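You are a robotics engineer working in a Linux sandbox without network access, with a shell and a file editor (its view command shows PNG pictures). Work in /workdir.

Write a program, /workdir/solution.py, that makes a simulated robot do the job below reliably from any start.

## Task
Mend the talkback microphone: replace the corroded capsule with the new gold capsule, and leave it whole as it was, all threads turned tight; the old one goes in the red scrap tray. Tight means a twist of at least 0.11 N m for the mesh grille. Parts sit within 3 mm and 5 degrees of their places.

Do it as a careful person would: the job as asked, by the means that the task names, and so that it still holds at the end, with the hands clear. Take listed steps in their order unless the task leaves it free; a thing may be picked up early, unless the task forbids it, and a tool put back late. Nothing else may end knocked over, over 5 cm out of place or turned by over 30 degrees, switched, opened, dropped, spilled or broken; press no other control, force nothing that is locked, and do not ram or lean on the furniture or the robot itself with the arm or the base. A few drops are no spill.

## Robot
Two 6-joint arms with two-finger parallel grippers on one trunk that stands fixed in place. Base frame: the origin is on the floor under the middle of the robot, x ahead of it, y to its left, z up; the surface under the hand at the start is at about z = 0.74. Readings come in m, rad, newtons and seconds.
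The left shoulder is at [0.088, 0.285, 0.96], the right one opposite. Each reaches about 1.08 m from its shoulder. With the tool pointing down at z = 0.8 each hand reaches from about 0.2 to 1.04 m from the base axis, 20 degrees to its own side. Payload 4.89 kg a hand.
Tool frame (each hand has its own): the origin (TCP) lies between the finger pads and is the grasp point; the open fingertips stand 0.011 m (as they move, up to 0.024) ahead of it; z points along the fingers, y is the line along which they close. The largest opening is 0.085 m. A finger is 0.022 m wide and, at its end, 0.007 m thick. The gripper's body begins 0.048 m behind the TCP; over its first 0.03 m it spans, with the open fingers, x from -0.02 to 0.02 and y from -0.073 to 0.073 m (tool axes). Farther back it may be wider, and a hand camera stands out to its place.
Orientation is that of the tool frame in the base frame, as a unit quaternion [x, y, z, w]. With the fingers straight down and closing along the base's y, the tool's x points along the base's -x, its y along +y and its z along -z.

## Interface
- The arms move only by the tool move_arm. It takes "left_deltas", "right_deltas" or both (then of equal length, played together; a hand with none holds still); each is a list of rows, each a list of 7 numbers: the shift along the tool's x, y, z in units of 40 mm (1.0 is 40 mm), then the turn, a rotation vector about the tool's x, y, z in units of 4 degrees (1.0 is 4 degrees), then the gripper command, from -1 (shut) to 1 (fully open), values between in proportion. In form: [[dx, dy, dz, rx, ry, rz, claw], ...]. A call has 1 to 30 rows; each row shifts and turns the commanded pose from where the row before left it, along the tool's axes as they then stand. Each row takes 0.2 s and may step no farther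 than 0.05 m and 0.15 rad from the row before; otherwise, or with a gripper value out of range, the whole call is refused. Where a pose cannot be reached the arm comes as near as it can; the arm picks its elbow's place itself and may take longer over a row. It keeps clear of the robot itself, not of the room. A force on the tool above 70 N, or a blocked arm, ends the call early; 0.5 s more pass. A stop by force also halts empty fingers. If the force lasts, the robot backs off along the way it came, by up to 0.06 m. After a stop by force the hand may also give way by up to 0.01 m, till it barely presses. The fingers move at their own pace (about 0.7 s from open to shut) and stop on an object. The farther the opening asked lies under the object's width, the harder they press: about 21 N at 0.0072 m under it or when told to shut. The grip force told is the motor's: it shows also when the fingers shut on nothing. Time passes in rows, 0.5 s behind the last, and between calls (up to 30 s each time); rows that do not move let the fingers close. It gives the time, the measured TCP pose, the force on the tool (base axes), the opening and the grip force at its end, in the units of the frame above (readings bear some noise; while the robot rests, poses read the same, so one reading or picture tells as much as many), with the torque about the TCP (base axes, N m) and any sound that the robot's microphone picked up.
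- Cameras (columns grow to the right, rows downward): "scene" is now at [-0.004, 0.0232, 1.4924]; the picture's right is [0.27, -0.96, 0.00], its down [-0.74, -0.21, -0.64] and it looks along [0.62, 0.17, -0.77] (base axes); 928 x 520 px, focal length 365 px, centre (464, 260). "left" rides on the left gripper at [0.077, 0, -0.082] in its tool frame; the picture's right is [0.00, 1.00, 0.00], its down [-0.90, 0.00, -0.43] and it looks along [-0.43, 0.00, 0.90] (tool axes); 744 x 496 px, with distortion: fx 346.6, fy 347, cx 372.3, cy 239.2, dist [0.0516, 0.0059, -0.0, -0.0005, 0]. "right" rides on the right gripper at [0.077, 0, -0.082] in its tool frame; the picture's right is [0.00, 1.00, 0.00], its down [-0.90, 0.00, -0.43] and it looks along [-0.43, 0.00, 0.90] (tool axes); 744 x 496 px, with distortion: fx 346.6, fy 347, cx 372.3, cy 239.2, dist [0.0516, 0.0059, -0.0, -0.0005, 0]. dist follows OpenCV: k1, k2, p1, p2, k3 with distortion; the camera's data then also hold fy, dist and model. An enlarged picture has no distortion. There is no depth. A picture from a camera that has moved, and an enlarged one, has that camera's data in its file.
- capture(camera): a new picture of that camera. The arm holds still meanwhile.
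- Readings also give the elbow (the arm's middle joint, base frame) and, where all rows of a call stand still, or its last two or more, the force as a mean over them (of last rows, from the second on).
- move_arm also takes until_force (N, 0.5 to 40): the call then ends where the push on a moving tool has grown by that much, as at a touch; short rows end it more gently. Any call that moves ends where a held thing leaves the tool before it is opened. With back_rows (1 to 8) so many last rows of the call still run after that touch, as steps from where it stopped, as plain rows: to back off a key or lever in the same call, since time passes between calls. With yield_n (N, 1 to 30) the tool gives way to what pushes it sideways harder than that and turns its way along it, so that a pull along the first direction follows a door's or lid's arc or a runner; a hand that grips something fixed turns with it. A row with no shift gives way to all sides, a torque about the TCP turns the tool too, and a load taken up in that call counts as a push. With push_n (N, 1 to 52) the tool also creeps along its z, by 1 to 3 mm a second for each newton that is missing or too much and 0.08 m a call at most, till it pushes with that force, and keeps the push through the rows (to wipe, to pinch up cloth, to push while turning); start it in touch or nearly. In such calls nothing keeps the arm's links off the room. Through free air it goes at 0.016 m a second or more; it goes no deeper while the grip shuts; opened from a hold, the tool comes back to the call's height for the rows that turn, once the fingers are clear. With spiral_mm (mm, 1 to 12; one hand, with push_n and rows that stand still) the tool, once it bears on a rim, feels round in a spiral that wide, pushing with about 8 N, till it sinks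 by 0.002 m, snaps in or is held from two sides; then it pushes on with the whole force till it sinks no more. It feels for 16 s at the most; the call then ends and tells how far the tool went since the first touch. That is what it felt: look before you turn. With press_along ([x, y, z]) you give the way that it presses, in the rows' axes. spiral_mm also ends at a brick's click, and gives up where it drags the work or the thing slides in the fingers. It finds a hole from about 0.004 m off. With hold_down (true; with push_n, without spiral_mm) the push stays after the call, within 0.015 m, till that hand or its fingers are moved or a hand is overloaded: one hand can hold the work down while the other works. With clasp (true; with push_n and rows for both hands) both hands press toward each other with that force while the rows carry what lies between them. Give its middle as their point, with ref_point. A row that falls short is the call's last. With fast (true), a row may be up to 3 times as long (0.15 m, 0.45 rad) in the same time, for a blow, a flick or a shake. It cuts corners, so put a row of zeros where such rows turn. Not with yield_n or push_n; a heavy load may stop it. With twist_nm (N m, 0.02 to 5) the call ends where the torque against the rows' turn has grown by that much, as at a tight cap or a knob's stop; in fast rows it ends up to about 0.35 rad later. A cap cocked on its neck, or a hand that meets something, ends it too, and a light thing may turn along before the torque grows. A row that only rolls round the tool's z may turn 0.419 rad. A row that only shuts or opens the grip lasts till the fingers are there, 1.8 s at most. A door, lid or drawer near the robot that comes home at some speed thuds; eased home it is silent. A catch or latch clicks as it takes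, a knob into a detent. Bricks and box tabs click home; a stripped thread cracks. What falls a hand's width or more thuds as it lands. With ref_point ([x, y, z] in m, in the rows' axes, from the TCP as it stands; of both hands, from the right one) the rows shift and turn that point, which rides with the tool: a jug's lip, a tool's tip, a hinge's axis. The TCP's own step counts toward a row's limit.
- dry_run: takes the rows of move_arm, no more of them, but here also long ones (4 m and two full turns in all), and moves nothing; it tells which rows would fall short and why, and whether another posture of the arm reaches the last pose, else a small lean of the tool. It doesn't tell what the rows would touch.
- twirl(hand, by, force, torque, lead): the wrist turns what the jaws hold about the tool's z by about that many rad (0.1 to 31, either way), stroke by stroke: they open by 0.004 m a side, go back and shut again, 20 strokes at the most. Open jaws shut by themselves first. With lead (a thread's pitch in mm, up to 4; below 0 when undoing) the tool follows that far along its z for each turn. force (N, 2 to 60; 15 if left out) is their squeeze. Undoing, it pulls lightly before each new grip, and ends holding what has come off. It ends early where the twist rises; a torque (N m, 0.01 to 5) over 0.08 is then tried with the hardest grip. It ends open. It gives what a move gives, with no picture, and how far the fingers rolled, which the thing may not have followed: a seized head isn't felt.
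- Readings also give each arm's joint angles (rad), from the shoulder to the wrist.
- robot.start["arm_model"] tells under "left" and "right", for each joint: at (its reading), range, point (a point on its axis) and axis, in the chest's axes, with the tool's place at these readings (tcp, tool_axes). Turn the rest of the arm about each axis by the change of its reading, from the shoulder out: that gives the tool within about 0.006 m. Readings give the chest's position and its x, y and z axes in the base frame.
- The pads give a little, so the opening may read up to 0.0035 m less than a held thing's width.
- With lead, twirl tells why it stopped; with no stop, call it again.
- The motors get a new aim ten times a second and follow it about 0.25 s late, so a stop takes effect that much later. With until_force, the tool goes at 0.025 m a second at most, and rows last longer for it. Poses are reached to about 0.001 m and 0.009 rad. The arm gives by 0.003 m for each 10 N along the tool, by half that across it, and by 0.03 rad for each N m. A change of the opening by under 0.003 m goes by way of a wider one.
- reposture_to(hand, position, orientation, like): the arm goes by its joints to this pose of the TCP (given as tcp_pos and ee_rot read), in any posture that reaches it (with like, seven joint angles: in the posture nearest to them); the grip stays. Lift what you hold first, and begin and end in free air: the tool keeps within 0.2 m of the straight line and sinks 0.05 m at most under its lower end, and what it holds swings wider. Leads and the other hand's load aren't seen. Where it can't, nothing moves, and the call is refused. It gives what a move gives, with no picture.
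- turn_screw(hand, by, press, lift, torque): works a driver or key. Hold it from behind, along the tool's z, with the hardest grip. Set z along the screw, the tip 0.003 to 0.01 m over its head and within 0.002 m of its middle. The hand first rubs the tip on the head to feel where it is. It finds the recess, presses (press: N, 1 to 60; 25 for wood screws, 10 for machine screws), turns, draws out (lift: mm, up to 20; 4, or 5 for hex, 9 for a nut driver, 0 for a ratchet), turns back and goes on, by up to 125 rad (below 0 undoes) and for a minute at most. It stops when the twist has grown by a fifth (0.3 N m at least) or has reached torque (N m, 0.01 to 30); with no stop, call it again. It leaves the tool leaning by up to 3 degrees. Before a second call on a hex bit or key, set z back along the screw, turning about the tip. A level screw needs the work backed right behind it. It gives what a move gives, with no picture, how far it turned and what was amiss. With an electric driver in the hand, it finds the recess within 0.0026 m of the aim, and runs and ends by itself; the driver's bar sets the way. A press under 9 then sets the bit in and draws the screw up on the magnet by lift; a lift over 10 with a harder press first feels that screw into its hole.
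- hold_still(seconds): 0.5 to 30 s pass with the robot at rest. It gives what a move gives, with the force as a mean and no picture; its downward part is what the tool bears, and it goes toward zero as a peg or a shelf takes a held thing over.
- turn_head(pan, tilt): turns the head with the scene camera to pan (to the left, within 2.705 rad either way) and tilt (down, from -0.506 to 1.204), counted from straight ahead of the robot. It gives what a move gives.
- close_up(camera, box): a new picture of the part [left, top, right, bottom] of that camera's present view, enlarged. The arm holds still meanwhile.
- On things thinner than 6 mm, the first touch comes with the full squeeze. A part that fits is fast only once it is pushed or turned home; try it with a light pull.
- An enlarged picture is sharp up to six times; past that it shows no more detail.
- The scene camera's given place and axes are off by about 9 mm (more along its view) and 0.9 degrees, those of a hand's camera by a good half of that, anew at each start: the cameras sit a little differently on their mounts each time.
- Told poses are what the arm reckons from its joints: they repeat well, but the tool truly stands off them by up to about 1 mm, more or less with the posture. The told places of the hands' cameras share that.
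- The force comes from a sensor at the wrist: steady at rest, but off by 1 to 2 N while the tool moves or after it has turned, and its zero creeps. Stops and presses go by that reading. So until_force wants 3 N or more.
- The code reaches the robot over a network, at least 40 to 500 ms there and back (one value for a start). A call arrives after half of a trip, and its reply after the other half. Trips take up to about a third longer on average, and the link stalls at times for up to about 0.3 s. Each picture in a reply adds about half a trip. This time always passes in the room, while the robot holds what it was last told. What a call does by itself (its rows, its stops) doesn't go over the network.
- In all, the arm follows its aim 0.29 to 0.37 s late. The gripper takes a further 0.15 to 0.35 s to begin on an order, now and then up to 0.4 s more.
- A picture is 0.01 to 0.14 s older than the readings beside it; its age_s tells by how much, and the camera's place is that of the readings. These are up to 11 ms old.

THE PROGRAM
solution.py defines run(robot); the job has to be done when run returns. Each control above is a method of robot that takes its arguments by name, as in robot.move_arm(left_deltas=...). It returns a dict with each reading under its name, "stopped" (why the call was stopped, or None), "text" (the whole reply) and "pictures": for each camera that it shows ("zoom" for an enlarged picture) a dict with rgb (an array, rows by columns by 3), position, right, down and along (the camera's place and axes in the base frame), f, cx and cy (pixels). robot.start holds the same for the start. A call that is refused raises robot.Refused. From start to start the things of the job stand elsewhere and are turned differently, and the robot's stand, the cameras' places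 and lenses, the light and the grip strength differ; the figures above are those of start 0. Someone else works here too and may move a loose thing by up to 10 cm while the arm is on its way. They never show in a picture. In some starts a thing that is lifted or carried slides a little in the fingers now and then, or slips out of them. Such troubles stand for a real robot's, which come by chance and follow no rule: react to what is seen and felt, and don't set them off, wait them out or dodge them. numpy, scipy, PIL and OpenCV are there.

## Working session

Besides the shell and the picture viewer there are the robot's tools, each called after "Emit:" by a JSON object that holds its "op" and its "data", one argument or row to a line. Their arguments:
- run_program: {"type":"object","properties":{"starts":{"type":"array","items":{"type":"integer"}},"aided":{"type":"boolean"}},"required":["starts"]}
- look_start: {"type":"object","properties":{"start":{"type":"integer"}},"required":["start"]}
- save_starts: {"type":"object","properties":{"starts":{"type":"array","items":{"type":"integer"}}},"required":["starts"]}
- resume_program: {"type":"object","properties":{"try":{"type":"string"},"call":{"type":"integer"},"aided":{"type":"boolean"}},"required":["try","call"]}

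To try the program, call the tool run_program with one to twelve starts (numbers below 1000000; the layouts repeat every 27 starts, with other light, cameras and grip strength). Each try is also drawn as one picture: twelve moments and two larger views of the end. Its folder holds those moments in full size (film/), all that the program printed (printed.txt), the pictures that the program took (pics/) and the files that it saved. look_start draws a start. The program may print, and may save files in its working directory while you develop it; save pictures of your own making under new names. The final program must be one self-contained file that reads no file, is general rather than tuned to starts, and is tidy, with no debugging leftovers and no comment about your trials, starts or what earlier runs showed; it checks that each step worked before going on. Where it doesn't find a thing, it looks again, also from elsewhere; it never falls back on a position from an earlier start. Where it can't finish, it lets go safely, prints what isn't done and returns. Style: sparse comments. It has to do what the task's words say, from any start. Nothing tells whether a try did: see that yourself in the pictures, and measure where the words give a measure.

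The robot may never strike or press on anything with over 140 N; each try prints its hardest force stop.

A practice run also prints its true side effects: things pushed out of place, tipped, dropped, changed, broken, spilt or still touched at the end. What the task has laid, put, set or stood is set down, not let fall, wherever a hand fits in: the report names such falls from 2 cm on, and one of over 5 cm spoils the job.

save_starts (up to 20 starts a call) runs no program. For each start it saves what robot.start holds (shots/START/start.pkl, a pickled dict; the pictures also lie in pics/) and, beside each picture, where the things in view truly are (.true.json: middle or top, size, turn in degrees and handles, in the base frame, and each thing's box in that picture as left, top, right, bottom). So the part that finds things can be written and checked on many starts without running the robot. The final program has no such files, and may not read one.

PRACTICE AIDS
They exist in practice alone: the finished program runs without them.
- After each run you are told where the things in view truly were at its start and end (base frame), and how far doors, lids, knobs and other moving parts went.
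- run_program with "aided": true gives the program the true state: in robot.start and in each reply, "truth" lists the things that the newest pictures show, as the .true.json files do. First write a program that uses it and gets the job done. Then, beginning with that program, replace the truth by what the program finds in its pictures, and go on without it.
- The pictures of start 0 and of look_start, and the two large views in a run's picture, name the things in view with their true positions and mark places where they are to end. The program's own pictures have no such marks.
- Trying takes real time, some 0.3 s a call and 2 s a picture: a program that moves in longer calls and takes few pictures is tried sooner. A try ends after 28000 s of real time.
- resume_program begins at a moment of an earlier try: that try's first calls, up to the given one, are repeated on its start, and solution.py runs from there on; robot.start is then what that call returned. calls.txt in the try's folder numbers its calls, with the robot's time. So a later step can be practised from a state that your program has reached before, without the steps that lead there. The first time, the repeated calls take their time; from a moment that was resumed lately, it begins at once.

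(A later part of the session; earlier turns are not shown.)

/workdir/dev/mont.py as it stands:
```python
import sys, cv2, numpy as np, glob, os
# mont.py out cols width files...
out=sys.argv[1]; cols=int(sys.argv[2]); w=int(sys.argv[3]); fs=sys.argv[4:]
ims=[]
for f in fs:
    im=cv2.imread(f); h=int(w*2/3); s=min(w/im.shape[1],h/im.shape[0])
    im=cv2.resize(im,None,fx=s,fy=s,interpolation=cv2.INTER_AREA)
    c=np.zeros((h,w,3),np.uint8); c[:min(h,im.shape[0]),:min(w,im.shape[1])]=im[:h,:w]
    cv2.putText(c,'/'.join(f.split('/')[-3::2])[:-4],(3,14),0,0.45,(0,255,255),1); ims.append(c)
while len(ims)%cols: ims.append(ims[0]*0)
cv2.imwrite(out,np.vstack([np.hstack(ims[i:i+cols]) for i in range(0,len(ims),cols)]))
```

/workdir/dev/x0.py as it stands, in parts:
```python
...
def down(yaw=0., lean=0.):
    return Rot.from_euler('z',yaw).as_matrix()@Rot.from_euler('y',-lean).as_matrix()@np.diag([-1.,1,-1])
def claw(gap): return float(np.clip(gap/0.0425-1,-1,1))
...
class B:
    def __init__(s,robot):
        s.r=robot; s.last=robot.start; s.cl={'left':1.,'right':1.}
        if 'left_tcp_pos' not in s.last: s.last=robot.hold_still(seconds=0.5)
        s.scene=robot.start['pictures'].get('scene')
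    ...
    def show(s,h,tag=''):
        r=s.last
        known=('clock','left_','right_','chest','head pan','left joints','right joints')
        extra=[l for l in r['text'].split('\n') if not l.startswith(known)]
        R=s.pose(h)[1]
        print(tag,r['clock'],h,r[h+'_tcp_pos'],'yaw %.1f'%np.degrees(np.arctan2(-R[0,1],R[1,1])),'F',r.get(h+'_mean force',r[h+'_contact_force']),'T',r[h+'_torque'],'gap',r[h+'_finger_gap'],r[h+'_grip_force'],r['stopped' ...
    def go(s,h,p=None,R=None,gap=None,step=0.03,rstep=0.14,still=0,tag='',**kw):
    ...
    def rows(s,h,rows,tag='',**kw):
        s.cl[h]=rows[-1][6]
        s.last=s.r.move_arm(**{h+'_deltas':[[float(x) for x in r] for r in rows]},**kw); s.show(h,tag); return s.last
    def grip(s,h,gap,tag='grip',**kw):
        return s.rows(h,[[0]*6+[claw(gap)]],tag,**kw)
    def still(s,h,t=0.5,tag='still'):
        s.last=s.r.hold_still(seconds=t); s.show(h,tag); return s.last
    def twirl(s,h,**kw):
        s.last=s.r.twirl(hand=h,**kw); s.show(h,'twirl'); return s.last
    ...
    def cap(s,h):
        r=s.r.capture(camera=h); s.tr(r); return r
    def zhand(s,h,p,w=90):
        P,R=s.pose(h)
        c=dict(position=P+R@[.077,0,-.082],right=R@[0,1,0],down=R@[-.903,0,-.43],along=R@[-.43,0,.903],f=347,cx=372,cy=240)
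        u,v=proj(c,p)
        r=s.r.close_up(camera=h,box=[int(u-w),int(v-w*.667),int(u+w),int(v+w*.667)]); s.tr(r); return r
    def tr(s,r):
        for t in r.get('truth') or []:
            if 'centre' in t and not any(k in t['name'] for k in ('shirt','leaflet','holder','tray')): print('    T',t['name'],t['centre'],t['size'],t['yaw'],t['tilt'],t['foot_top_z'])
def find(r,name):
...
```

View /workdir/v/m.png

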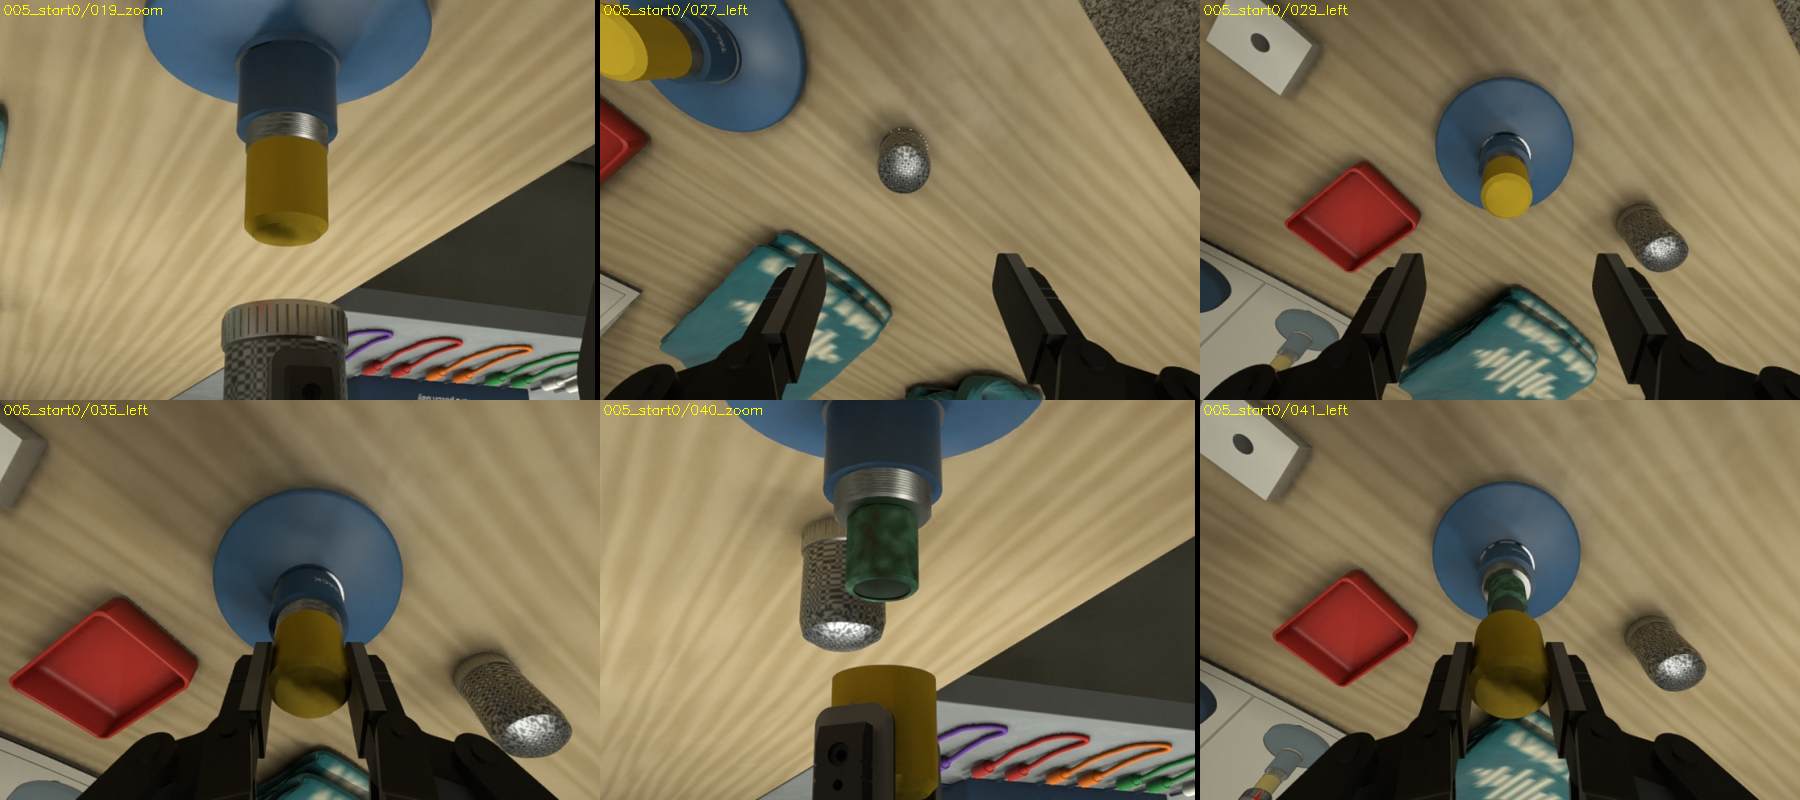

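```bash
cd /workdir; sed -i "s/if 'centre' in t and not any(k in t\['name'\] for k in ('shirt','leaflet','holder','tray'))/if 'centre' in t and s.seen.get(t['name'])!=(t['centre'],t['yaw'],t['tilt']) and not s.seen.update({t['name']:(t['centre'],t['yaw'],t['tilt'])}) and not any(k in t['name'] for k in ('shirt','leaflet','holder','tray'))/; s/s.r=robot;/s.r=robot; s.seen={};/; s/r\['stopped'\],extra)/extra)/" dev/x0.py; cat dev/x0.py - > solution.py <<'E'
def run(robot):
    b=B(robot)
    x,y=0.644,0.215
    b.cl['left']=claw(0.024)
    b.go('left',[x+0.0,y+0.12,0.9],down())
    b.go('left',[x+0.0,y+0.12,0.785],down())
    b.go('left',[x+0.0,y+0.12,0.765],down(),step=0.002,until_force=4)
    b.grip('left',0.055)
    b.go('left',[x+0.0,y+0.12,0.9],down())
    b.go('left',[x,y,0.9],down())
    b.cap('left')
    b.zhand('left',[x,y,0.82],70)
    b.go('left',[x,y,0.836],down(),gap=0.045)
    b.grip('left',0.016)
    b.cap('left')
    for i in range(1,7):
        b.go('left',[x,y,0.836+0.0015*i],step=0.002,still=3)
        if b.last['left_mean force'][2]<-9: break
    b.zhand('right',[x,y,0.82],90)
E
```

```text
(no output)
```

Emit:
{"op": "resume_program", "data": {
  "try": "005_start0",
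  "call": 33,
  "aided": true
}}

```text
start 0: the program ran to its end; ended at 185 s after 18 calls; force stops 0; side effects: tm worn is still touched; picture: runs/006_start0/film.png
truly, at the start (base frame, m): talkback microphone middle [0.644, 0.215, 0.774], turned -141.0 degrees; gold capsule middle [0.502, 0.062, 0.757], turned 114.0 degrees; mesh grille middle [0.644, 0.215, 0.828], turned -141.0 degrees; red scrap tray top [0.713, 0.069, 0.744], turned 37.0 degrees; capsule holder middle [0.562, 0.039, 0.748], turned -135.0 degrees; microphone leaflet middle [0.811, -0.158, 0.873], turned -135.0 degrees; red scrap tray middle [0.713, 0.069, 0.752], turned 37.0 degrees
truly, at the end (base frame, m): talkback microphone middle [0.644, 0.215, 0.774], turned -141.0 degrees; foam liner middle [0.643, 0.336, 0.757], turned -142.0 degrees; gold capsule middle [0.502, 0.062, 0.757], turned 114.0 degrees; mesh grille middle [0.724, 0.355, 0.77], turned -142.0 degrees; corroded capsule middle [0.643, 0.216, 0.825], turned -141.0 degrees; red scrap tray top [0.713, 0.069, 0.744], turned 37.0 degrees; capsule holder middle [0.562, 0.039, 0.748], turned -135.0 degrees; red scrap tray middle [0.713, 0.069, 0.752], turned 37.0 degrees; folded teal t-shirt middle [0.944, 0.204, 0.771], turned -134.0 degrees; folded teal t-shirt middle [0.945, 0.208, 0.75], turned -136.0 degrees; microphone leaflet middle [0.811, -0.158, 0.873], turned -135.0 degrees
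 159.9 left [0.6454, 0.3346, 0.9006] yaw 0.1 F [-0.2, -0.3, 0.3] T [0.05, -0.03, -0.01] gap 0.0316 19.3 []
 161.6 left [0.6439, 0.335, 0.7849] yaw -0.3 F [0.0, -0.2, 0.0] T [0.02, 0.0, 0.0] gap 0.0316 19.0 []
 163.7 left [0.6437, 0.3352, 0.7764] yaw -0.3 F [-0.8, 0.5, 0.3] T [-0.06, -0.11, 0.01] gap 0.0316 19.8 ["stopped in row 7 (left hand): the force on the tool changed by as much as was asked; the commanded pose now lies on the row's line, as far along as the tool got"]
grip 165.2 left [0.6437, 0.3351, 0.7764] yaw -0.3 F [-0.57, -0.2, -0.22] T [0.02, -0.07, 0.0] gap 0.0547 0.2 []
 167.2 left [0.6436, 0.3351, 0.8997] yaw 0.1 F [-0.7, 1.0, -1.4] T [-0.15, -0.09, -0.02] gap 0.0547 0.0 []
 169.1 left [0.6437, 0.215, 0.9] yaw 0.1 F [-0.5, 1.1, -0.7] T [-0.15, -0.06, -0.01] gap 0.0547 0.0 []
    T talkback microphone [0.644, 0.215, 0.774] [0.124, 0.124, 0.068] -141.0 0 [0.74, 0.808]
    T foam liner [0.643, 0.336, 0.757] [0.032, 0.032, 0.034] -142.0 0 [0.74, 0.774]
    T gold capsule [0.502, 0.062, 0.757] [0.024, 0.024, 0.034] 114.0 0 [0.74, 0.774]
    T mesh grille [0.724, 0.355, 0.77] [0.043, 0.043, 0.06] -142.0 0 [0.74, 0.8]
    T corroded capsule [0.644, 0.215, 0.817] [0.024, 0.024, 0.034] -141.0 0 [0.8, 0.834]
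 171.5 left [0.6446, 0.2153, 0.8363] yaw -0.0 F [-0.2, -0.1, -0.1] T [0.02, -0.03, 0.0] gap 0.0448 0.1 []
grip 173.9 left [0.6444, 0.2151, 0.8365] yaw -0.0 F [-0.31, -1.41, -0.44] T [-0.12, -0.08, 0.0] gap 0.0239 20.0 ['heard: pop']
 176.1 left [0.6445, 0.215, 0.8364] yaw -0.0 F [-0.61, -0.34, -0.99] T [-0.15, -0.11, -0.01] gap 0.0237 20.7 []
 178.0 left [0.644, 0.2147, 0.84] yaw -0.0 F [2.06, -0.13, -1.56] T [-0.03, -0.11, -0.02] gap 0.0237 19.9 []
 179.8 left [0.6441, 0.215, 0.8401] yaw -0.0 F [1.81, -2.22, -0.99] T [-0.03, -0.09, -0.01] gap 0.0237 20.5 []
 181.5 left [0.6442, 0.2153, 0.8419] yaw -0.0 F [1.74, -2.59, -2.73] T [-0.08, -0.09, -0.01] gap 0.0237 20.6 []
 183.2 left [0.6433, 0.215, 0.8437] yaw -0.0 F [-0.42, 0.39, -1.44] T [-0.05, -0.09, -0.02] gap 0.0237 20.6 []
 185.0 left [0.6442, 0.2152, 0.8449] yaw -0.0 F [-0.85, 0.43, -0.43] T [-0.07, -0.15, -0.01] gap 0.0237 20.1 []
    T corroded capsule [0.643, 0.216, 0.825] [0.024, 0.024, 0.034] -141.0 0 [0.808, 0.842]
```

```bash
cd /workdir; tail -1 runs/006_start0/calls.txt; cat dev/x0.py - > solution.py <<'E'
def run(robot):
    b=B(robot)
    x,y=0.644,0.215
    b.cl['left']=claw(0.016)
    b.go('left',[x,y,0.875],down(),step=0.008)
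    b.zhand('right',[x,y,0.83],90)
    b.cap('left')
    b.go('right',[0.5,-0.2,1.03],down())
    b.go('left',[0.713,0.069,0.875],down())
    b.go('left',[0.713,0.069,0.79],down())
    b.go('left',[0.713,0.069,0.77],down(),step=0.002,until_force=4)
    b.grip('left',0.04)
    b.go('left',[0.713,0.069,0.9],down())
    b.cap('left')
    b.go('left',[x,y,0.88],down(),gap=0.085)
    b.zhand('left',[x,y,0.808],70)
    b.go('left',[0.502,0.062,0.86],down(),gap=0.06)
    b.cap('left')
    b.go('left',[0.502,0.062,0.776],down())
    b.grip('left',0.016)
    b.go('left',[0.502,0.062,0.87],down())
    b.cap('left')
    b.go('left',[x,y,0.87],down())
    b.go('right',[x-0.07,y-0.17,0.93],down(np.radians(68),np.radians(35)))
    b.go('left',[x+0.001,y,0.848],down())
    b.cap('left')
    c=b.cl['left']
    b.rows('left',[[0]*6+[c]]*5,push_n=12,spiral_mm=4)
    b.zhand('right',[x,y,0.83],90)
    b.still('left')
E
```

```text
51 185.2 s close_up
```

Emit:
{"op": "resume_program", "data": {
  "try": "006_start0",
  "call": 51,
  "aided": true
}}

```text
start 0: the program ran to its end; ended at 226 s after 25 calls; force stops 0; side effects: tm capsule is still touched; picture: runs/007_start0/film.png
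truly, at the start (base frame, m): talkback microphone middle [0.644, 0.215, 0.774], turned -141.0 degrees; gold capsule middle [0.502, 0.062, 0.757], turned 114.0 degrees; mesh grille middle [0.644, 0.215, 0.828], turned -141.0 degrees; red scrap tray top [0.713, 0.069, 0.744], turned 37.0 degrees; capsule holder middle [0.562, 0.039, 0.748], turned -135.0 degrees; microphone leaflet middle [0.811, -0.158, 0.873], turned -135.0 degrees; red scrap tray middle [0.713, 0.069, 0.752], turned 37.0 degrees
truly, at the end (base frame, m): talkback microphone middle [0.644, 0.215, 0.774], turned -141.0 degrees; foam liner middle [0.643, 0.336, 0.757], turned -142.0 degrees; gold capsule middle [0.644, 0.215, 0.817], turned 114.0 degrees; mesh grille middle [0.724, 0.355, 0.77], turned -142.0 degrees; corroded capsule middle [0.713, 0.069, 0.761], turned -141.0 degrees; red scrap tray top [0.714, 0.069, 0.744], turned 37.0 degrees; capsule holder middle [0.562, 0.039, 0.748], turned -135.0 degrees; red scrap tray middle [0.714, 0.069, 0.752], turned 37.0 degrees; folded teal t-shirt middle [0.944, 0.204, 0.771], turned -134.0 degrees; folded teal t-shirt middle [0.945, 0.208, 0.75], turned -136.0 degrees; microphone leaflet middle [0.811, -0.158, 0.873], turned -135.0 degrees
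e [0.643, 0.216, 0.856] [0.024, 0.024, 0.034] -141.0 0 [0.839, 0.873]
 190.9 right [0.5004, -0.1998, 1.0293] yaw 0.3 F [0.4, 0.4, -0.1] T [-0.06, 0.07, 0.01] gap 0.0853 0.1 []
 193.1 left [0.7129, 0.0691, 0.8742] yaw -0.0 F [-0.3, 1.0, -1.0] T [-0.14, -0.02, -0.01] gap 0.0237 21.1 []
 194.6 left [0.7132, 0.0699, 0.7898] yaw -0.0 F [-0.4, 0.4, -0.5] T [-0.05, -0.06, 0.0] gap 0.0237 20.1 []
 196.8 left [0.7133, 0.0689, 0.7805] yaw -0.0 F [1.1, -0.3, -0.1] T [-0.01, 0.11, 0.0] gap 0.0237 20.0 ["stopped in row 7 (left hand): the force on the tool changed by as much as was asked; the commanded pose now lies on the row's line, as far along as the tool got"]
grip 198.5 left [0.7133, 0.0689, 0.7804] yaw -0.0 F [0.3, -0.13, -0.49] T [0.01, -0.04, 0.0] gap 0.0396 0.1 []
 200.2 left [0.7125, 0.0685, 0.8998] yaw -0.0 F [0.5, 0.4, -0.8] T [-0.05, 0.07, -0.03] gap 0.0396 0.1 []
    T corroded capsule [0.713, 0.069, 0.761] [0.024, 0.024, 0.034] -141.0 0 [0.744, 0.778]
 202.8 left [0.6448, 0.2151, 0.8806] yaw 0.0 F [0.2, -0.4, 0.1] T [0.08, 0.02, -0.01] gap 0.0848 0.0 []
 205.7 left [0.5016, 0.062, 0.8603] yaw 0.0 F [0.1, -0.2, -0.2] T [0.01, 0.02, 0.0] gap 0.0601 0.0 []
 207.6 left [0.501, 0.0619, 0.7763] yaw 0.0 F [1.1, -0.3, -0.6] T [0.05, 0.15, -0.01] gap 0.0601 0.1 []
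grip 209.6 left [0.501, 0.0619, 0.7759] yaw 0.0 F [0.23, -0.17, -0.64] T [0.01, 0.04, 0.0] gap 0.0239 20.4 []
 211.4 left [0.502, 0.0623, 0.8699] yaw 0.0 F [0.6, -0.1, -0.7] T [0.01, 0.08, -0.02] gap 0.0239 20.7 []
    T gold capsule [0.503, 0.063, 0.851] [0.024, 0.024, 0.034] 114.0 0 [0.834, 0.868]
 214.1 left [0.644, 0.215, 0.871] yaw -0.0 F [-0.2, -0.5, -0.7] T [0.06, -0.04, -0.01] gap 0.0239 20.1 []
 217.1 right [0.5739, 0.0454, 0.9302] yaw 67.7 F [1.7, 0.6, -2.7] T [0.11, 0.04, -0.03] gap 0.0853 0.0 []
 218.2 left [0.6453, 0.2146, 0.848] yaw -0.0 F [0.0, -0.5, -0.7] T [0.08, -0.01, 0.0] gap 0.0239 20.2 []
    T gold capsule [0.646, 0.215, 0.829] [0.024, 0.024, 0.034] 114.0 1 [0.812, 0.846]
 223.8 left [0.6427, 0.2145, 0.8362] yaw -0.0 F [-1.42, 0.92, 6.67] T [0.08, 0.0, -0.01] gap 0.0239 20.6 ['the left tool went since the first touch: [-0.0023, 0.0001, -0.0078]', 'heard: snap', 'stopped in row 5 (left hand): it sank and bears again, or is held from two sides; the commanded pose is now the measured one']
    T gold capsule [0.644, 0.215, 0.817] [0.024, 0.024, 0.034] 114.0 0 [0.8, 0.834]
still 225.4 left [0.6427, 0.2145, 0.8362] yaw -0.0 F [0.18, -0.62, -0.28] T [0.09, 0.03, 0.0] gap 0.0239 20.6 []
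```

```bash
cd /workdir; tail -1 runs/007_start0/calls.txt; python3 dev/mont.py v/m.png 3 600 $(ls runs/007_start0/pics/*.png | tail -8 | sed '2d;6d'); cat dev/x0.py - > solution.py <<'E'
def run(robot):
    b=B(robot)
    x,y=0.644,0.215
    b.grip('left',0.055)
    b.go('left',[x,y,0.9],down())
    b.cap('left')
    b.go('left',[0.643,0.336,0.9],down())
    b.go('left',[0.643,0.336,0.776],down())
    b.grip('left',0.024)
    b.go('left',[0.643,0.336,0.89],down())
    b.go('left',[x,y,0.89],down())
    b.go('left',[x+0.002,y,0.874],down())
    b.cap('left')
    c=b.cl['left']
    b.rows('left',[[0]*6+[c]]*5,push_n=6,spiral_mm=4)
    b.zhand('right',[x,y,0.83],90)
    b.grip('left',0.065)
    b.go('left',[x,y,0.9],down())
    b.cap('left')
    b.go('left',[0.724,0.355,0.9],down())
    b.go('left',[0.724,0.355,0.786],down())
    b.grip('left',0.03)
    b.go('left',[0.724,0.355,0.905],down())
    b.go('left',[x,y,0.905],down())
    b.go('left',[x+0.001,y,0.892],down())
    b.cap('left')
    c=b.cl['left']
    b.rows('left',[[0]*6+[c]]*5,push_n=6,spiral_mm=4)
    b.zhand('right',[x,y,0.83],90)
E
```

```text
76 225.4 s hold_still
```

Emit:
{"op": "resume_program", "data": {
  "try": "007_start0",
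  "call": 76,
  "aided": true
}}

```text
start 0: the program ran to its end; ended at 272 s after 24 calls; force stops 0; side effects: tm grille is still touched; picture: runs/008_start0/film.png
truly, at the start (base frame, m): talkback microphone middle [0.644, 0.215, 0.774], turned -141.0 degrees; gold capsule middle [0.502, 0.062, 0.757], turned 114.0 degrees; mesh grille middle [0.644, 0.215, 0.828], turned -141.0 degrees; red scrap tray top [0.713, 0.069, 0.744], turned 37.0 degrees; capsule holder middle [0.562, 0.039, 0.748], turned -135.0 degrees; microphone leaflet middle [0.811, -0.158, 0.873], turned -135.0 degrees; red scrap tray middle [0.713, 0.069, 0.752], turned 37.0 degrees
truly, at the end (base frame, m): talkback microphone middle [0.644, 0.215, 0.774], turned -141.0 degrees; foam liner middle [0.644, 0.216, 0.825], turned -144.0 degrees; mesh grille middle [0.644, 0.215, 0.831], turned -146.0 degrees; corroded capsule middle [0.713, 0.069, 0.761], turned -141.0 degrees; red scrap tray top [0.714, 0.069, 0.744], turned 37.0 degrees; capsule holder middle [0.562, 0.039, 0.748], turned -135.0 degrees; red scrap tray middle [0.714, 0.069, 0.752], turned 37.0 degrees; folded teal t-shirt middle [0.944, 0.204, 0.771], turned -134.0 degrees; folded teal t-shirt middle [0.945, 0.208, 0.75], turned -136.0 degrees; microphone leaflet middle [0.811, -0.158, 0.873], turned -135.0 degrees
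24, 0.3367, 0.7757] yaw -0.0 F [-0.3, -0.3, -0.2] T [0.05, -0.06, -0.01] gap 0.0547 0.2 []
grip 235.5 left [0.6428, 0.3368, 0.7757] yaw -0.0 F [-0.37, -0.02, -0.98] T [0.02, -0.12, 0.0] gap 0.0316 20.7 []
 237.3 left [0.6425, 0.3358, 0.8904] yaw -0.0 F [0.0, -0.8, -1.8] T [0.12, 0.01, -0.02] gap 0.0316 20.2 []
 239.2 left [0.6439, 0.2155, 0.8894] yaw 0.0 F [0.3, 0.8, -1.0] T [-0.12, 0.06, -0.01] gap 0.0316 20.7 []
 240.4 left [0.646, 0.2152, 0.8744] yaw -0.0 F [0.2, -0.2, -0.1] T [0.05, 0.04, 0.0] gap 0.0316 20.6 []
    T foam liner [0.646, 0.215, 0.856] [0.032, 0.032, 0.034] -143.0 0 [0.838, 0.873]
 246.7 left [0.6444, 0.2151, 0.8444] yaw 0.0 F [-0.53, -0.04, 2.3] T [0.01, -0.04, 0.0] gap 0.0316 20.6 ['the left tool went since the first touch: [-0.0024, 0.0002, -0.0255]', 'stopped in row 5 (left hand): it sank and bears again, or is held from two sides; the commanded pose is now the measured one']
    T foam liner [0.644, 0.215, 0.826] [0.032, 0.032, 0.034] -144.0 2 [0.808, 0.843]
grip 248.9 left [0.6443, 0.2151, 0.8444] yaw 0.0 F [-0.16, -0.23, -0.48] T [0.05, 0.0, -0.01] gap 0.0657 0.0 []
 250.2 left [0.6445, 0.2149, 0.8992] yaw -0.0 F [0.6, 0.3, -0.6] T [-0.04, 0.08, -0.03] gap 0.0657 0.1 []
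    T foam liner [0.644, 0.215, 0.825] [0.032, 0.032, 0.034] -144.0 0 [0.808, 0.842]
 252.8 left [0.7229, 0.3555, 0.9002] yaw -0.0 F [0.0, 0.0, -0.5] T [0.0, -0.01, -0.01] gap 0.0657 0.0 []
 254.5 left [0.7251, 0.3549, 0.7863] yaw -0.0 F [1.1, -0.2, -0.6] T [0.03, 0.15, 0.0] gap 0.0657 0.1 []
grip 256.3 left [0.7249, 0.3549, 0.786] yaw -0.0 F [0.65, -0.46, -1.24] T [0.07, 0.08, 0.0] gap 0.044 20.9 []
 258.0 left [0.7245, 0.355, 0.9053] yaw 0.0 F [-0.3, -0.5, -1.6] T [0.07, -0.02, -0.02] gap 0.044 20.8 []
 260.3 left [0.6436, 0.2149, 0.9046] yaw -0.0 F [0.3, 0.5, -0.7] T [-0.07, 0.03, -0.01] gap 0.044 20.8 []
 261.5 left [0.6448, 0.2153, 0.892] yaw -0.0 F [-0.3, -0.6, -0.7] T [0.08, -0.06, -0.01] gap 0.044 20.8 []
    T mesh grille [0.644, 0.216, 0.876] [0.043, 0.043, 0.06] -142.0 0 [0.846, 0.906]
 271.5 left [0.6465, 0.2146, 0.8472] yaw 0.7 F [-0.44, -0.61, 2.78] T [0.01, 0.05, -0.02] gap 0.0435 21.2 ['the left tool went since the first touch: [0.0015, -0.0001, -0.0001]', 'stopped in row 5 (left hand): it sank and bears again, or is held from two sides; the commanded pose is now the measured one']
    T foam liner [0.644, 0.216, 0.825] [0.032, 0.032, 0.034] -144.0 0 [0.808, 0.842]
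    T mesh grille [0.644, 0.215, 0.831] [0.043, 0.043, 0.06] -146.0 0 [0.801, 0.862]
```

View /workdir/v/m.png

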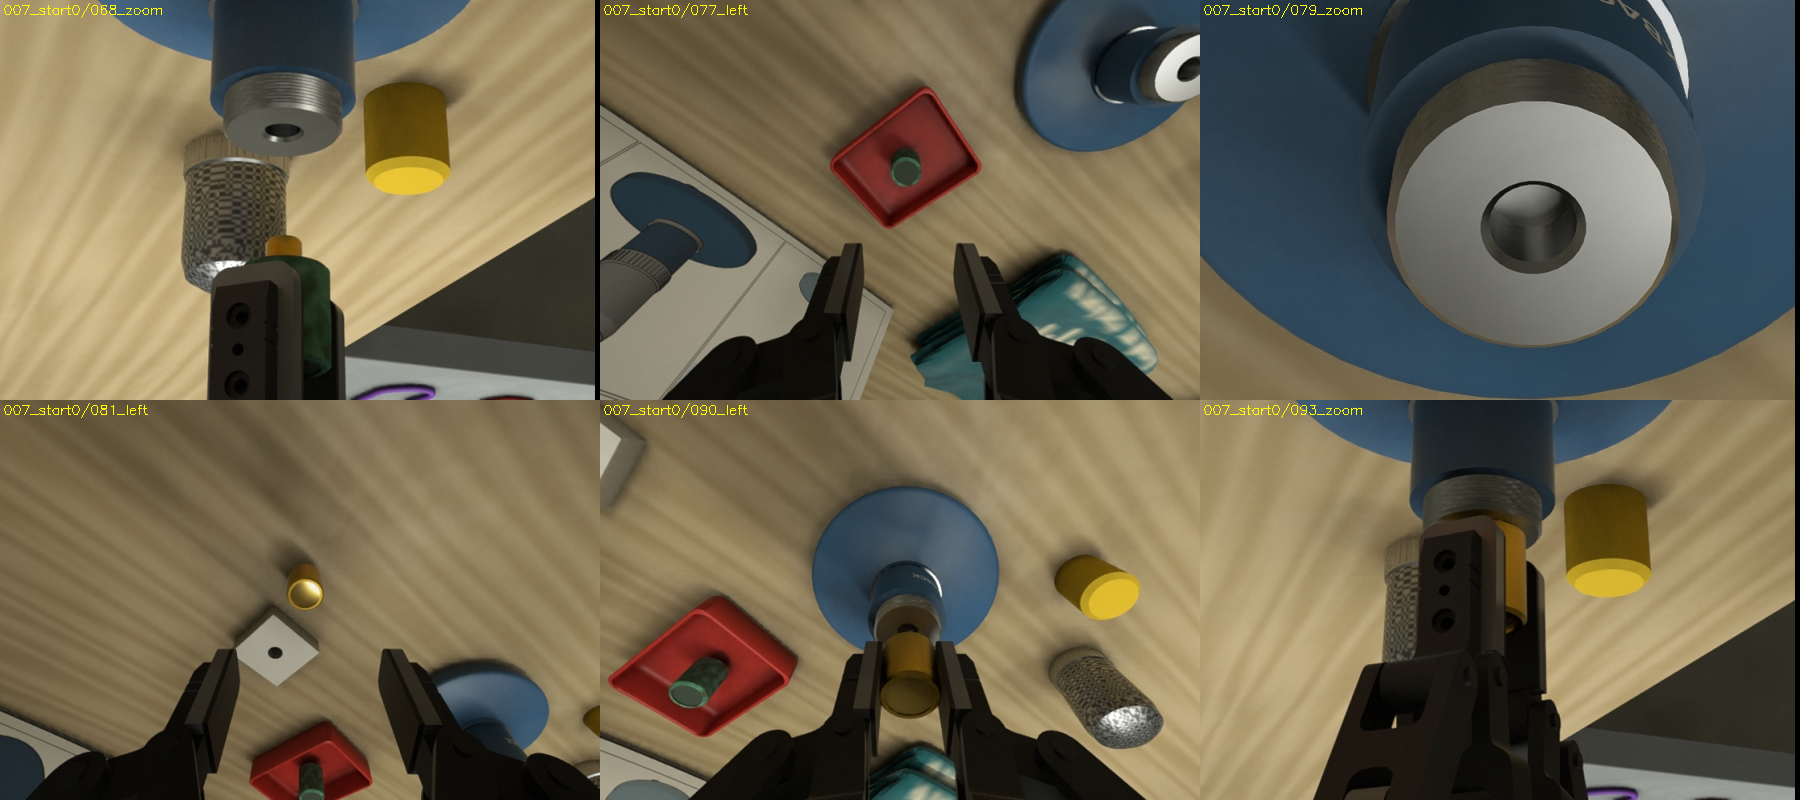

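```bash
cd /workdir; tail -1 runs/008_start0/calls.txt; cat dev/x0.py - > solution.py <<'E'
def run(robot):
    b=B(robot)
    x,y=0.644,0.215
    b.grip('left',0.06)
    b.go('left',[x,y,0.847],down())
    b.twirl('left',by=20,force=20,lead=1.5,torque=0.16)
    b.zhand('right',[x,y,0.81],110)
    b.cap('left')
    b.still('left')
    b.grip('left',0.0)
    for i in range(10):
        b.rows('left',[[0,0,0,0,0,0.25,-1]]+[[0]*6+[-1]]*2)
    b.cap('left')
    b.grip('left',0.06)
E
```

```text
100 271.8 s close_up
```

Emit:
{"op": "resume_program", "data": {
  "try": "008_start0",
  "call": 100,
  "aided": true
}}

```text
start 0: the program ran to its end; ended at 368 s after 19 calls; force stops 0; side effects: none; picture: runs/009_start0/film.png
truly, at the start (base frame, m): talkback microphone middle [0.644, 0.215, 0.774], turned -141.0 degrees; gold capsule middle [0.502, 0.062, 0.757], turned 114.0 degrees; mesh grille middle [0.644, 0.215, 0.828], turned -141.0 degrees; red scrap tray top [0.713, 0.069, 0.744], turned 37.0 degrees; capsule holder middle [0.562, 0.039, 0.748], turned -135.0 degrees; microphone leaflet middle [0.811, -0.158, 0.873], turned -135.0 degrees; red scrap tray middle [0.713, 0.069, 0.752], turned 37.0 degrees
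truly, at the end (base frame, m): talkback microphone middle [0.644, 0.215, 0.774], turned -141.0 degrees; mesh grille middle [0.644, 0.215, 0.828], turned -138.0 degrees; corroded capsule middle [0.713, 0.069, 0.761], turned -141.0 degrees; red scrap tray top [0.714, 0.069, 0.744], turned 37.0 degrees; capsule holder middle [0.562, 0.039, 0.748], turned -135.0 degrees; red scrap tray middle [0.714, 0.069, 0.752], turned 37.0 degrees; folded teal t-shirt middle [0.944, 0.204, 0.771], turned -134.0 degrees; folded teal t-shirt middle [0.945, 0.208, 0.75], turned -136.0 degrees; microphone leaflet middle [0.811, -0.158, 0.873], turned -135.0 degrees
grip 273.5 left [0.6456, 0.2144, 0.8468] yaw 0.7 F [1.2, 0.02, -0.79] T [-0.03, 0.03, -0.02] gap 0.0608 0.1 []
 274.6 left [0.6442, 0.2154, 0.8469] yaw 0.2 F [0.0, -0.8, -0.7] T [0.11, -0.01, -0.02] gap 0.0608 0.0 []
twirl 346.0 left [0.6435, 0.2148, 0.8459] yaw -159.5 F [-3.76, -0.4, -2.55] T [0.44, -0.77, 0.21] gap 0.0652 0.0 ['fingers rolled: 18.5', 'strokes: 7']
    T talkback microphone [0.644, 0.215, 0.774] [0.124, 0.124, 0.068] -141.0 0 [0.74, 0.808]
    T foam liner [0.644, 0.216, 0.825] [0.032, 0.032, 0.034] -144.0 0 [0.808, 0.842]
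    T gold capsule [0.644, 0.215, 0.817] [0.024, 0.024, 0.034] 114.0 0 [0.8, 0.834]
    T mesh grille [0.644, 0.215, 0.828] [0.043, 0.043, 0.06] -128.0 0 [0.798, 0.859]
    T corroded capsule [0.713, 0.069, 0.761] [0.024, 0.024, 0.034] -141.0 0 [0.744, 0.778]
still 348.1 left [0.6435, 0.2148, 0.8459] yaw -159.5 F [-3.75, -0.25, -2.36] T [0.4, -0.78, 0.19] gap 0.0652 0.1 []
grip 350.3 left [0.6436, 0.2148, 0.846] yaw -159.5 F [-3.95, -0.14, -2.4] T [0.32, -0.8, 0.19] gap 0.0433 20.3 []
 351.8 left [0.6436, 0.2148, 0.846] yaw -160.2 F [-3.91, -0.6, -1.74] T [0.39, -0.77, 0.32] gap 0.0433 21.1 []
 353.4 left [0.6436, 0.2148, 0.846] yaw -161.4 F [-3.76, -0.5, -1.55] T [0.42, -0.71, 0.34] gap 0.0433 21.2 []
 354.9 left [0.6436, 0.2148, 0.846] yaw -162.3 F [-4.24, -0.75, -1.66] T [0.41, -0.81, 0.34] gap 0.0433 20.6 []
 356.4 left [0.6436, 0.2148, 0.846] yaw -163.3 F [-4.03, -0.58, -1.9] T [0.44, -0.7, 0.36] gap 0.0433 21.0 []
 358.0 left [0.6436, 0.2148, 0.846] yaw -164.3 F [-4.4, -0.5, -1.94] T [0.38, -0.8, 0.37] gap 0.0433 20.2 []
 359.5 left [0.6436, 0.2148, 0.846] yaw -165.5 F [-4.05, -0.27, -2.45] T [0.41, -0.81, 0.36] gap 0.0433 20.5 []
 361.0 left [0.6435, 0.2149, 0.846] yaw -166.2 F [-3.52, -0.68, -2.2] T [0.61, -0.64, 0.39] gap 0.0433 20.8 []
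 362.6 left [0.6435, 0.2148, 0.846] yaw -167.4 F [-4.16, -0.29, -2.13] T [0.37, -0.78, 0.38] gap 0.0433 20.9 []
 364.2 left [0.6435, 0.2148, 0.846] yaw -168.0 F [-4.08, -0.65, -1.98] T [0.41, -0.78, 0.4] gap 0.0433 20.8 []
 365.7 left [0.6435, 0.2149, 0.846] yaw -169.4 F [-4.09, -0.45, -2.07] T [0.65, -0.81, 0.38] gap 0.0433 20.7 []
    T foam liner [0.644, 0.216, 0.825] [0.032, 0.032, 0.034] -145.0 0 [0.808, 0.842]
    T mesh grille [0.644, 0.215, 0.828] [0.043, 0.043, 0.06] -138.0 0 [0.798, 0.859]
grip 367.7 left [0.6435, 0.2149, 0.846] yaw -169.9 F [-4.08, -0.58, -2.47] T [0.39, -0.76, 0.21] gap 0.0603 0.0 []
```

```bash
cd /workdir; cat > /tmp/a.py <<'E'
import pickle, numpy as np, cv2, json
np.set_printoptions(precision=2,suppress=True,linewidth=200)
def wood(rgb):
    hsv=cv2.cvtColor(cv2.blur(rgb,(5,5)).astype(np.float32)/255,cv2.COLOR_RGB2HSV)
    m=(hsv[...,0]>20)&(hsv[...,0]<60)&(hsv[...,1]>0.3)&(hsv[...,1]<0.65)
    m&=hsv[...,2]>np.median(hsv[...,2][m])
    return np.median(rgb[m],0)
for s in range(0,27,2):
    d=pickle.load(open(f'shots/{s}/start.pkl','rb'))
    o=[]
    for c in ('scene','left','right'):
        p=d['pictures'][c]; w=wood(p['rgb']); g=p['rgb'][...,1].astype(np.float32)
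        n=np.median(abs(g-cv2.blur(g,(3,3))))*1.48
        o.append(f"{w} {np.log(w[0]/w[1]):.2f} {np.log(w[2]/w[1]):.2f} n{n:.1f} f{p['f']:.0f}")
    print(s,' | '.join(o), d['pictures']['left'].get('dist'), d['pictures']['left']['rgb'].shape[:2], d['pictures']['scene'].get('dist'))
E
python3 /tmp/a.py; cat runs/007_start0/pics/079_zoom.json
```

```text
0 [127. 107.  75.] 0.17 -0.36 n2.5 f365 | [176. 157. 114.] 0.11 -0.32 n1.2 f347 | [206. 184. 136.] 0.11 -0.30 n1.0 f347 [ 0.05  0.01 -0.   -0.    0.  ] (496, 744) None
2 [92. 81. 61.] 0.13 -0.28 n1.5 f335 | [158. 132.  92.] 0.18 -0.36 n1.6 f347 | [103.  89.  64.] 0.15 -0.33 n2.1 f347 [ 0.05  0.01 -0.   -0.    0.  ] (496, 744) None
4 [149. 125.  90.] 0.18 -0.33 n2.1 f366 | [146. 129.  96.] 0.12 -0.30 n1.3 f347 | [138. 115.  86.] 0.18 -0.29 n1.3 f347 [ 0.05  0.01 -0.   -0.    0.  ] (496, 744) None
6 [138. 116.  82.] 0.17 -0.35 n2.5 f415 | [150. 130.  92.] 0.14 -0.35 n2.5 f347 | [158. 133.  95.] 0.17 -0.34 n1.8 f347 [ 0.05  0.01 -0.   -0.    0.  ] (496, 744) None
8 [159. 139. 100.] 0.13 -0.33 n2.3 f369 | [180. 156. 116.] 0.14 -0.30 n2.1 f347 | [176. 155. 114.] 0.13 -0.31 n1.0 f347 [ 0.05  0.01 -0.   -0.    0.  ] (496, 744) None
10 [120.  98.  72.] 0.20 -0.31 n1.8 f369 | [175. 144. 104.] 0.19 -0.33 n1.3 f347 | [157. 131.  95.] 0.18 -0.32 n2.0 f347 [ 0.05  0.01 -0.   -0.    0.  ] (496, 744) None
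12 [140. 129.  94.] 0.08 -0.32 n3.0 f430 | [140. 120.  82.] 0.15 -0.38 n1.8 f347 | [143. 122.  86.] 0.16 -0.35 n1.8 f347 [ 0.05  0.01 -0.   -0.    0.  ] (496, 744) None
14 [115.  99.  67.] 0.15 -0.39 n1.3 f340 | [177. 153. 106.] 0.15 -0.37 n1.3 f347 | [155. 131.  91.] 0.17 -0.36 n1.5 f347 [ 0.05  0.01 -0.   -0.    0.  ] (496, 744) None
16 [167. 142.  98.] 0.16 -0.37 n2.0 f400 | [188. 158. 110.] 0.17 -0.36 n1.6 f347 | [124. 103.  69.] 0.19 -0.40 n1.2 f347 [ 0.05  0.01 -0.   -0.    0.  ] (496, 744) None
18 [110.  96.  73.] 0.14 -0.27 n1.8 f348 | [194. 158. 111.] 0.21 -0.35 n1.8 f347 | [188. 170. 125.] 0.10 -0.31 n1.8 f347 [ 0.05  0.01 -0.   -0.    0.  ] (496, 744) None
20 [129. 111.  80.] 0.15 -0.33 n1.5 f398 | [168. 140.  99.] 0.18 -0.35 n2.0 f347 | [143. 122.  89.] 0.16 -0.32 n0.7 f347 [ 0.05  0.01 -0.   -0.    0.  ] (496, 744) None
22 [110.  93.  66.] 0.17 -0.34 n2.6 f333 | [137. 119.  85.] 0.14 -0.34 n2.0 f347 | [141. 120.  86.] 0.16 -0.33 n1.2 f347 [ 0.05  0.01 -0.   -0.    0.  ] (496, 744) None
24 [135. 115.  82.] 0.16 -0.34 n1.5 f347 | [176. 147. 104.] 0.18 -0.35 n1.2 f347 | [147. 121.  84.] 0.19 -0.36 n2.1 f347 [ 0.05  0.01 -0.   -0.    0.  ] (496, 744) None
26 [156. 129.  92.] 0.19 -0.34 n2.0 f353 | [150. 128.  91.] 0.16 -0.34 n1.3 f347 | [134. 117.  88.] 0.14 -0.28 n1.0 f347 [ 0.05  0.01 -0.   -0.    0.  ] (496, 744) None
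{"position": [0.5677, 0.2147, 0.9634], "right": [-0.0001, 1.0, 0.0019], "down": [0.9027, -0.0006, 0.4304], "along": [0.4304, 0.0017, -0.9027], "f": 1845.5, "cx": 378.7, "cy": 224.4, "age_s": 0.134}
```

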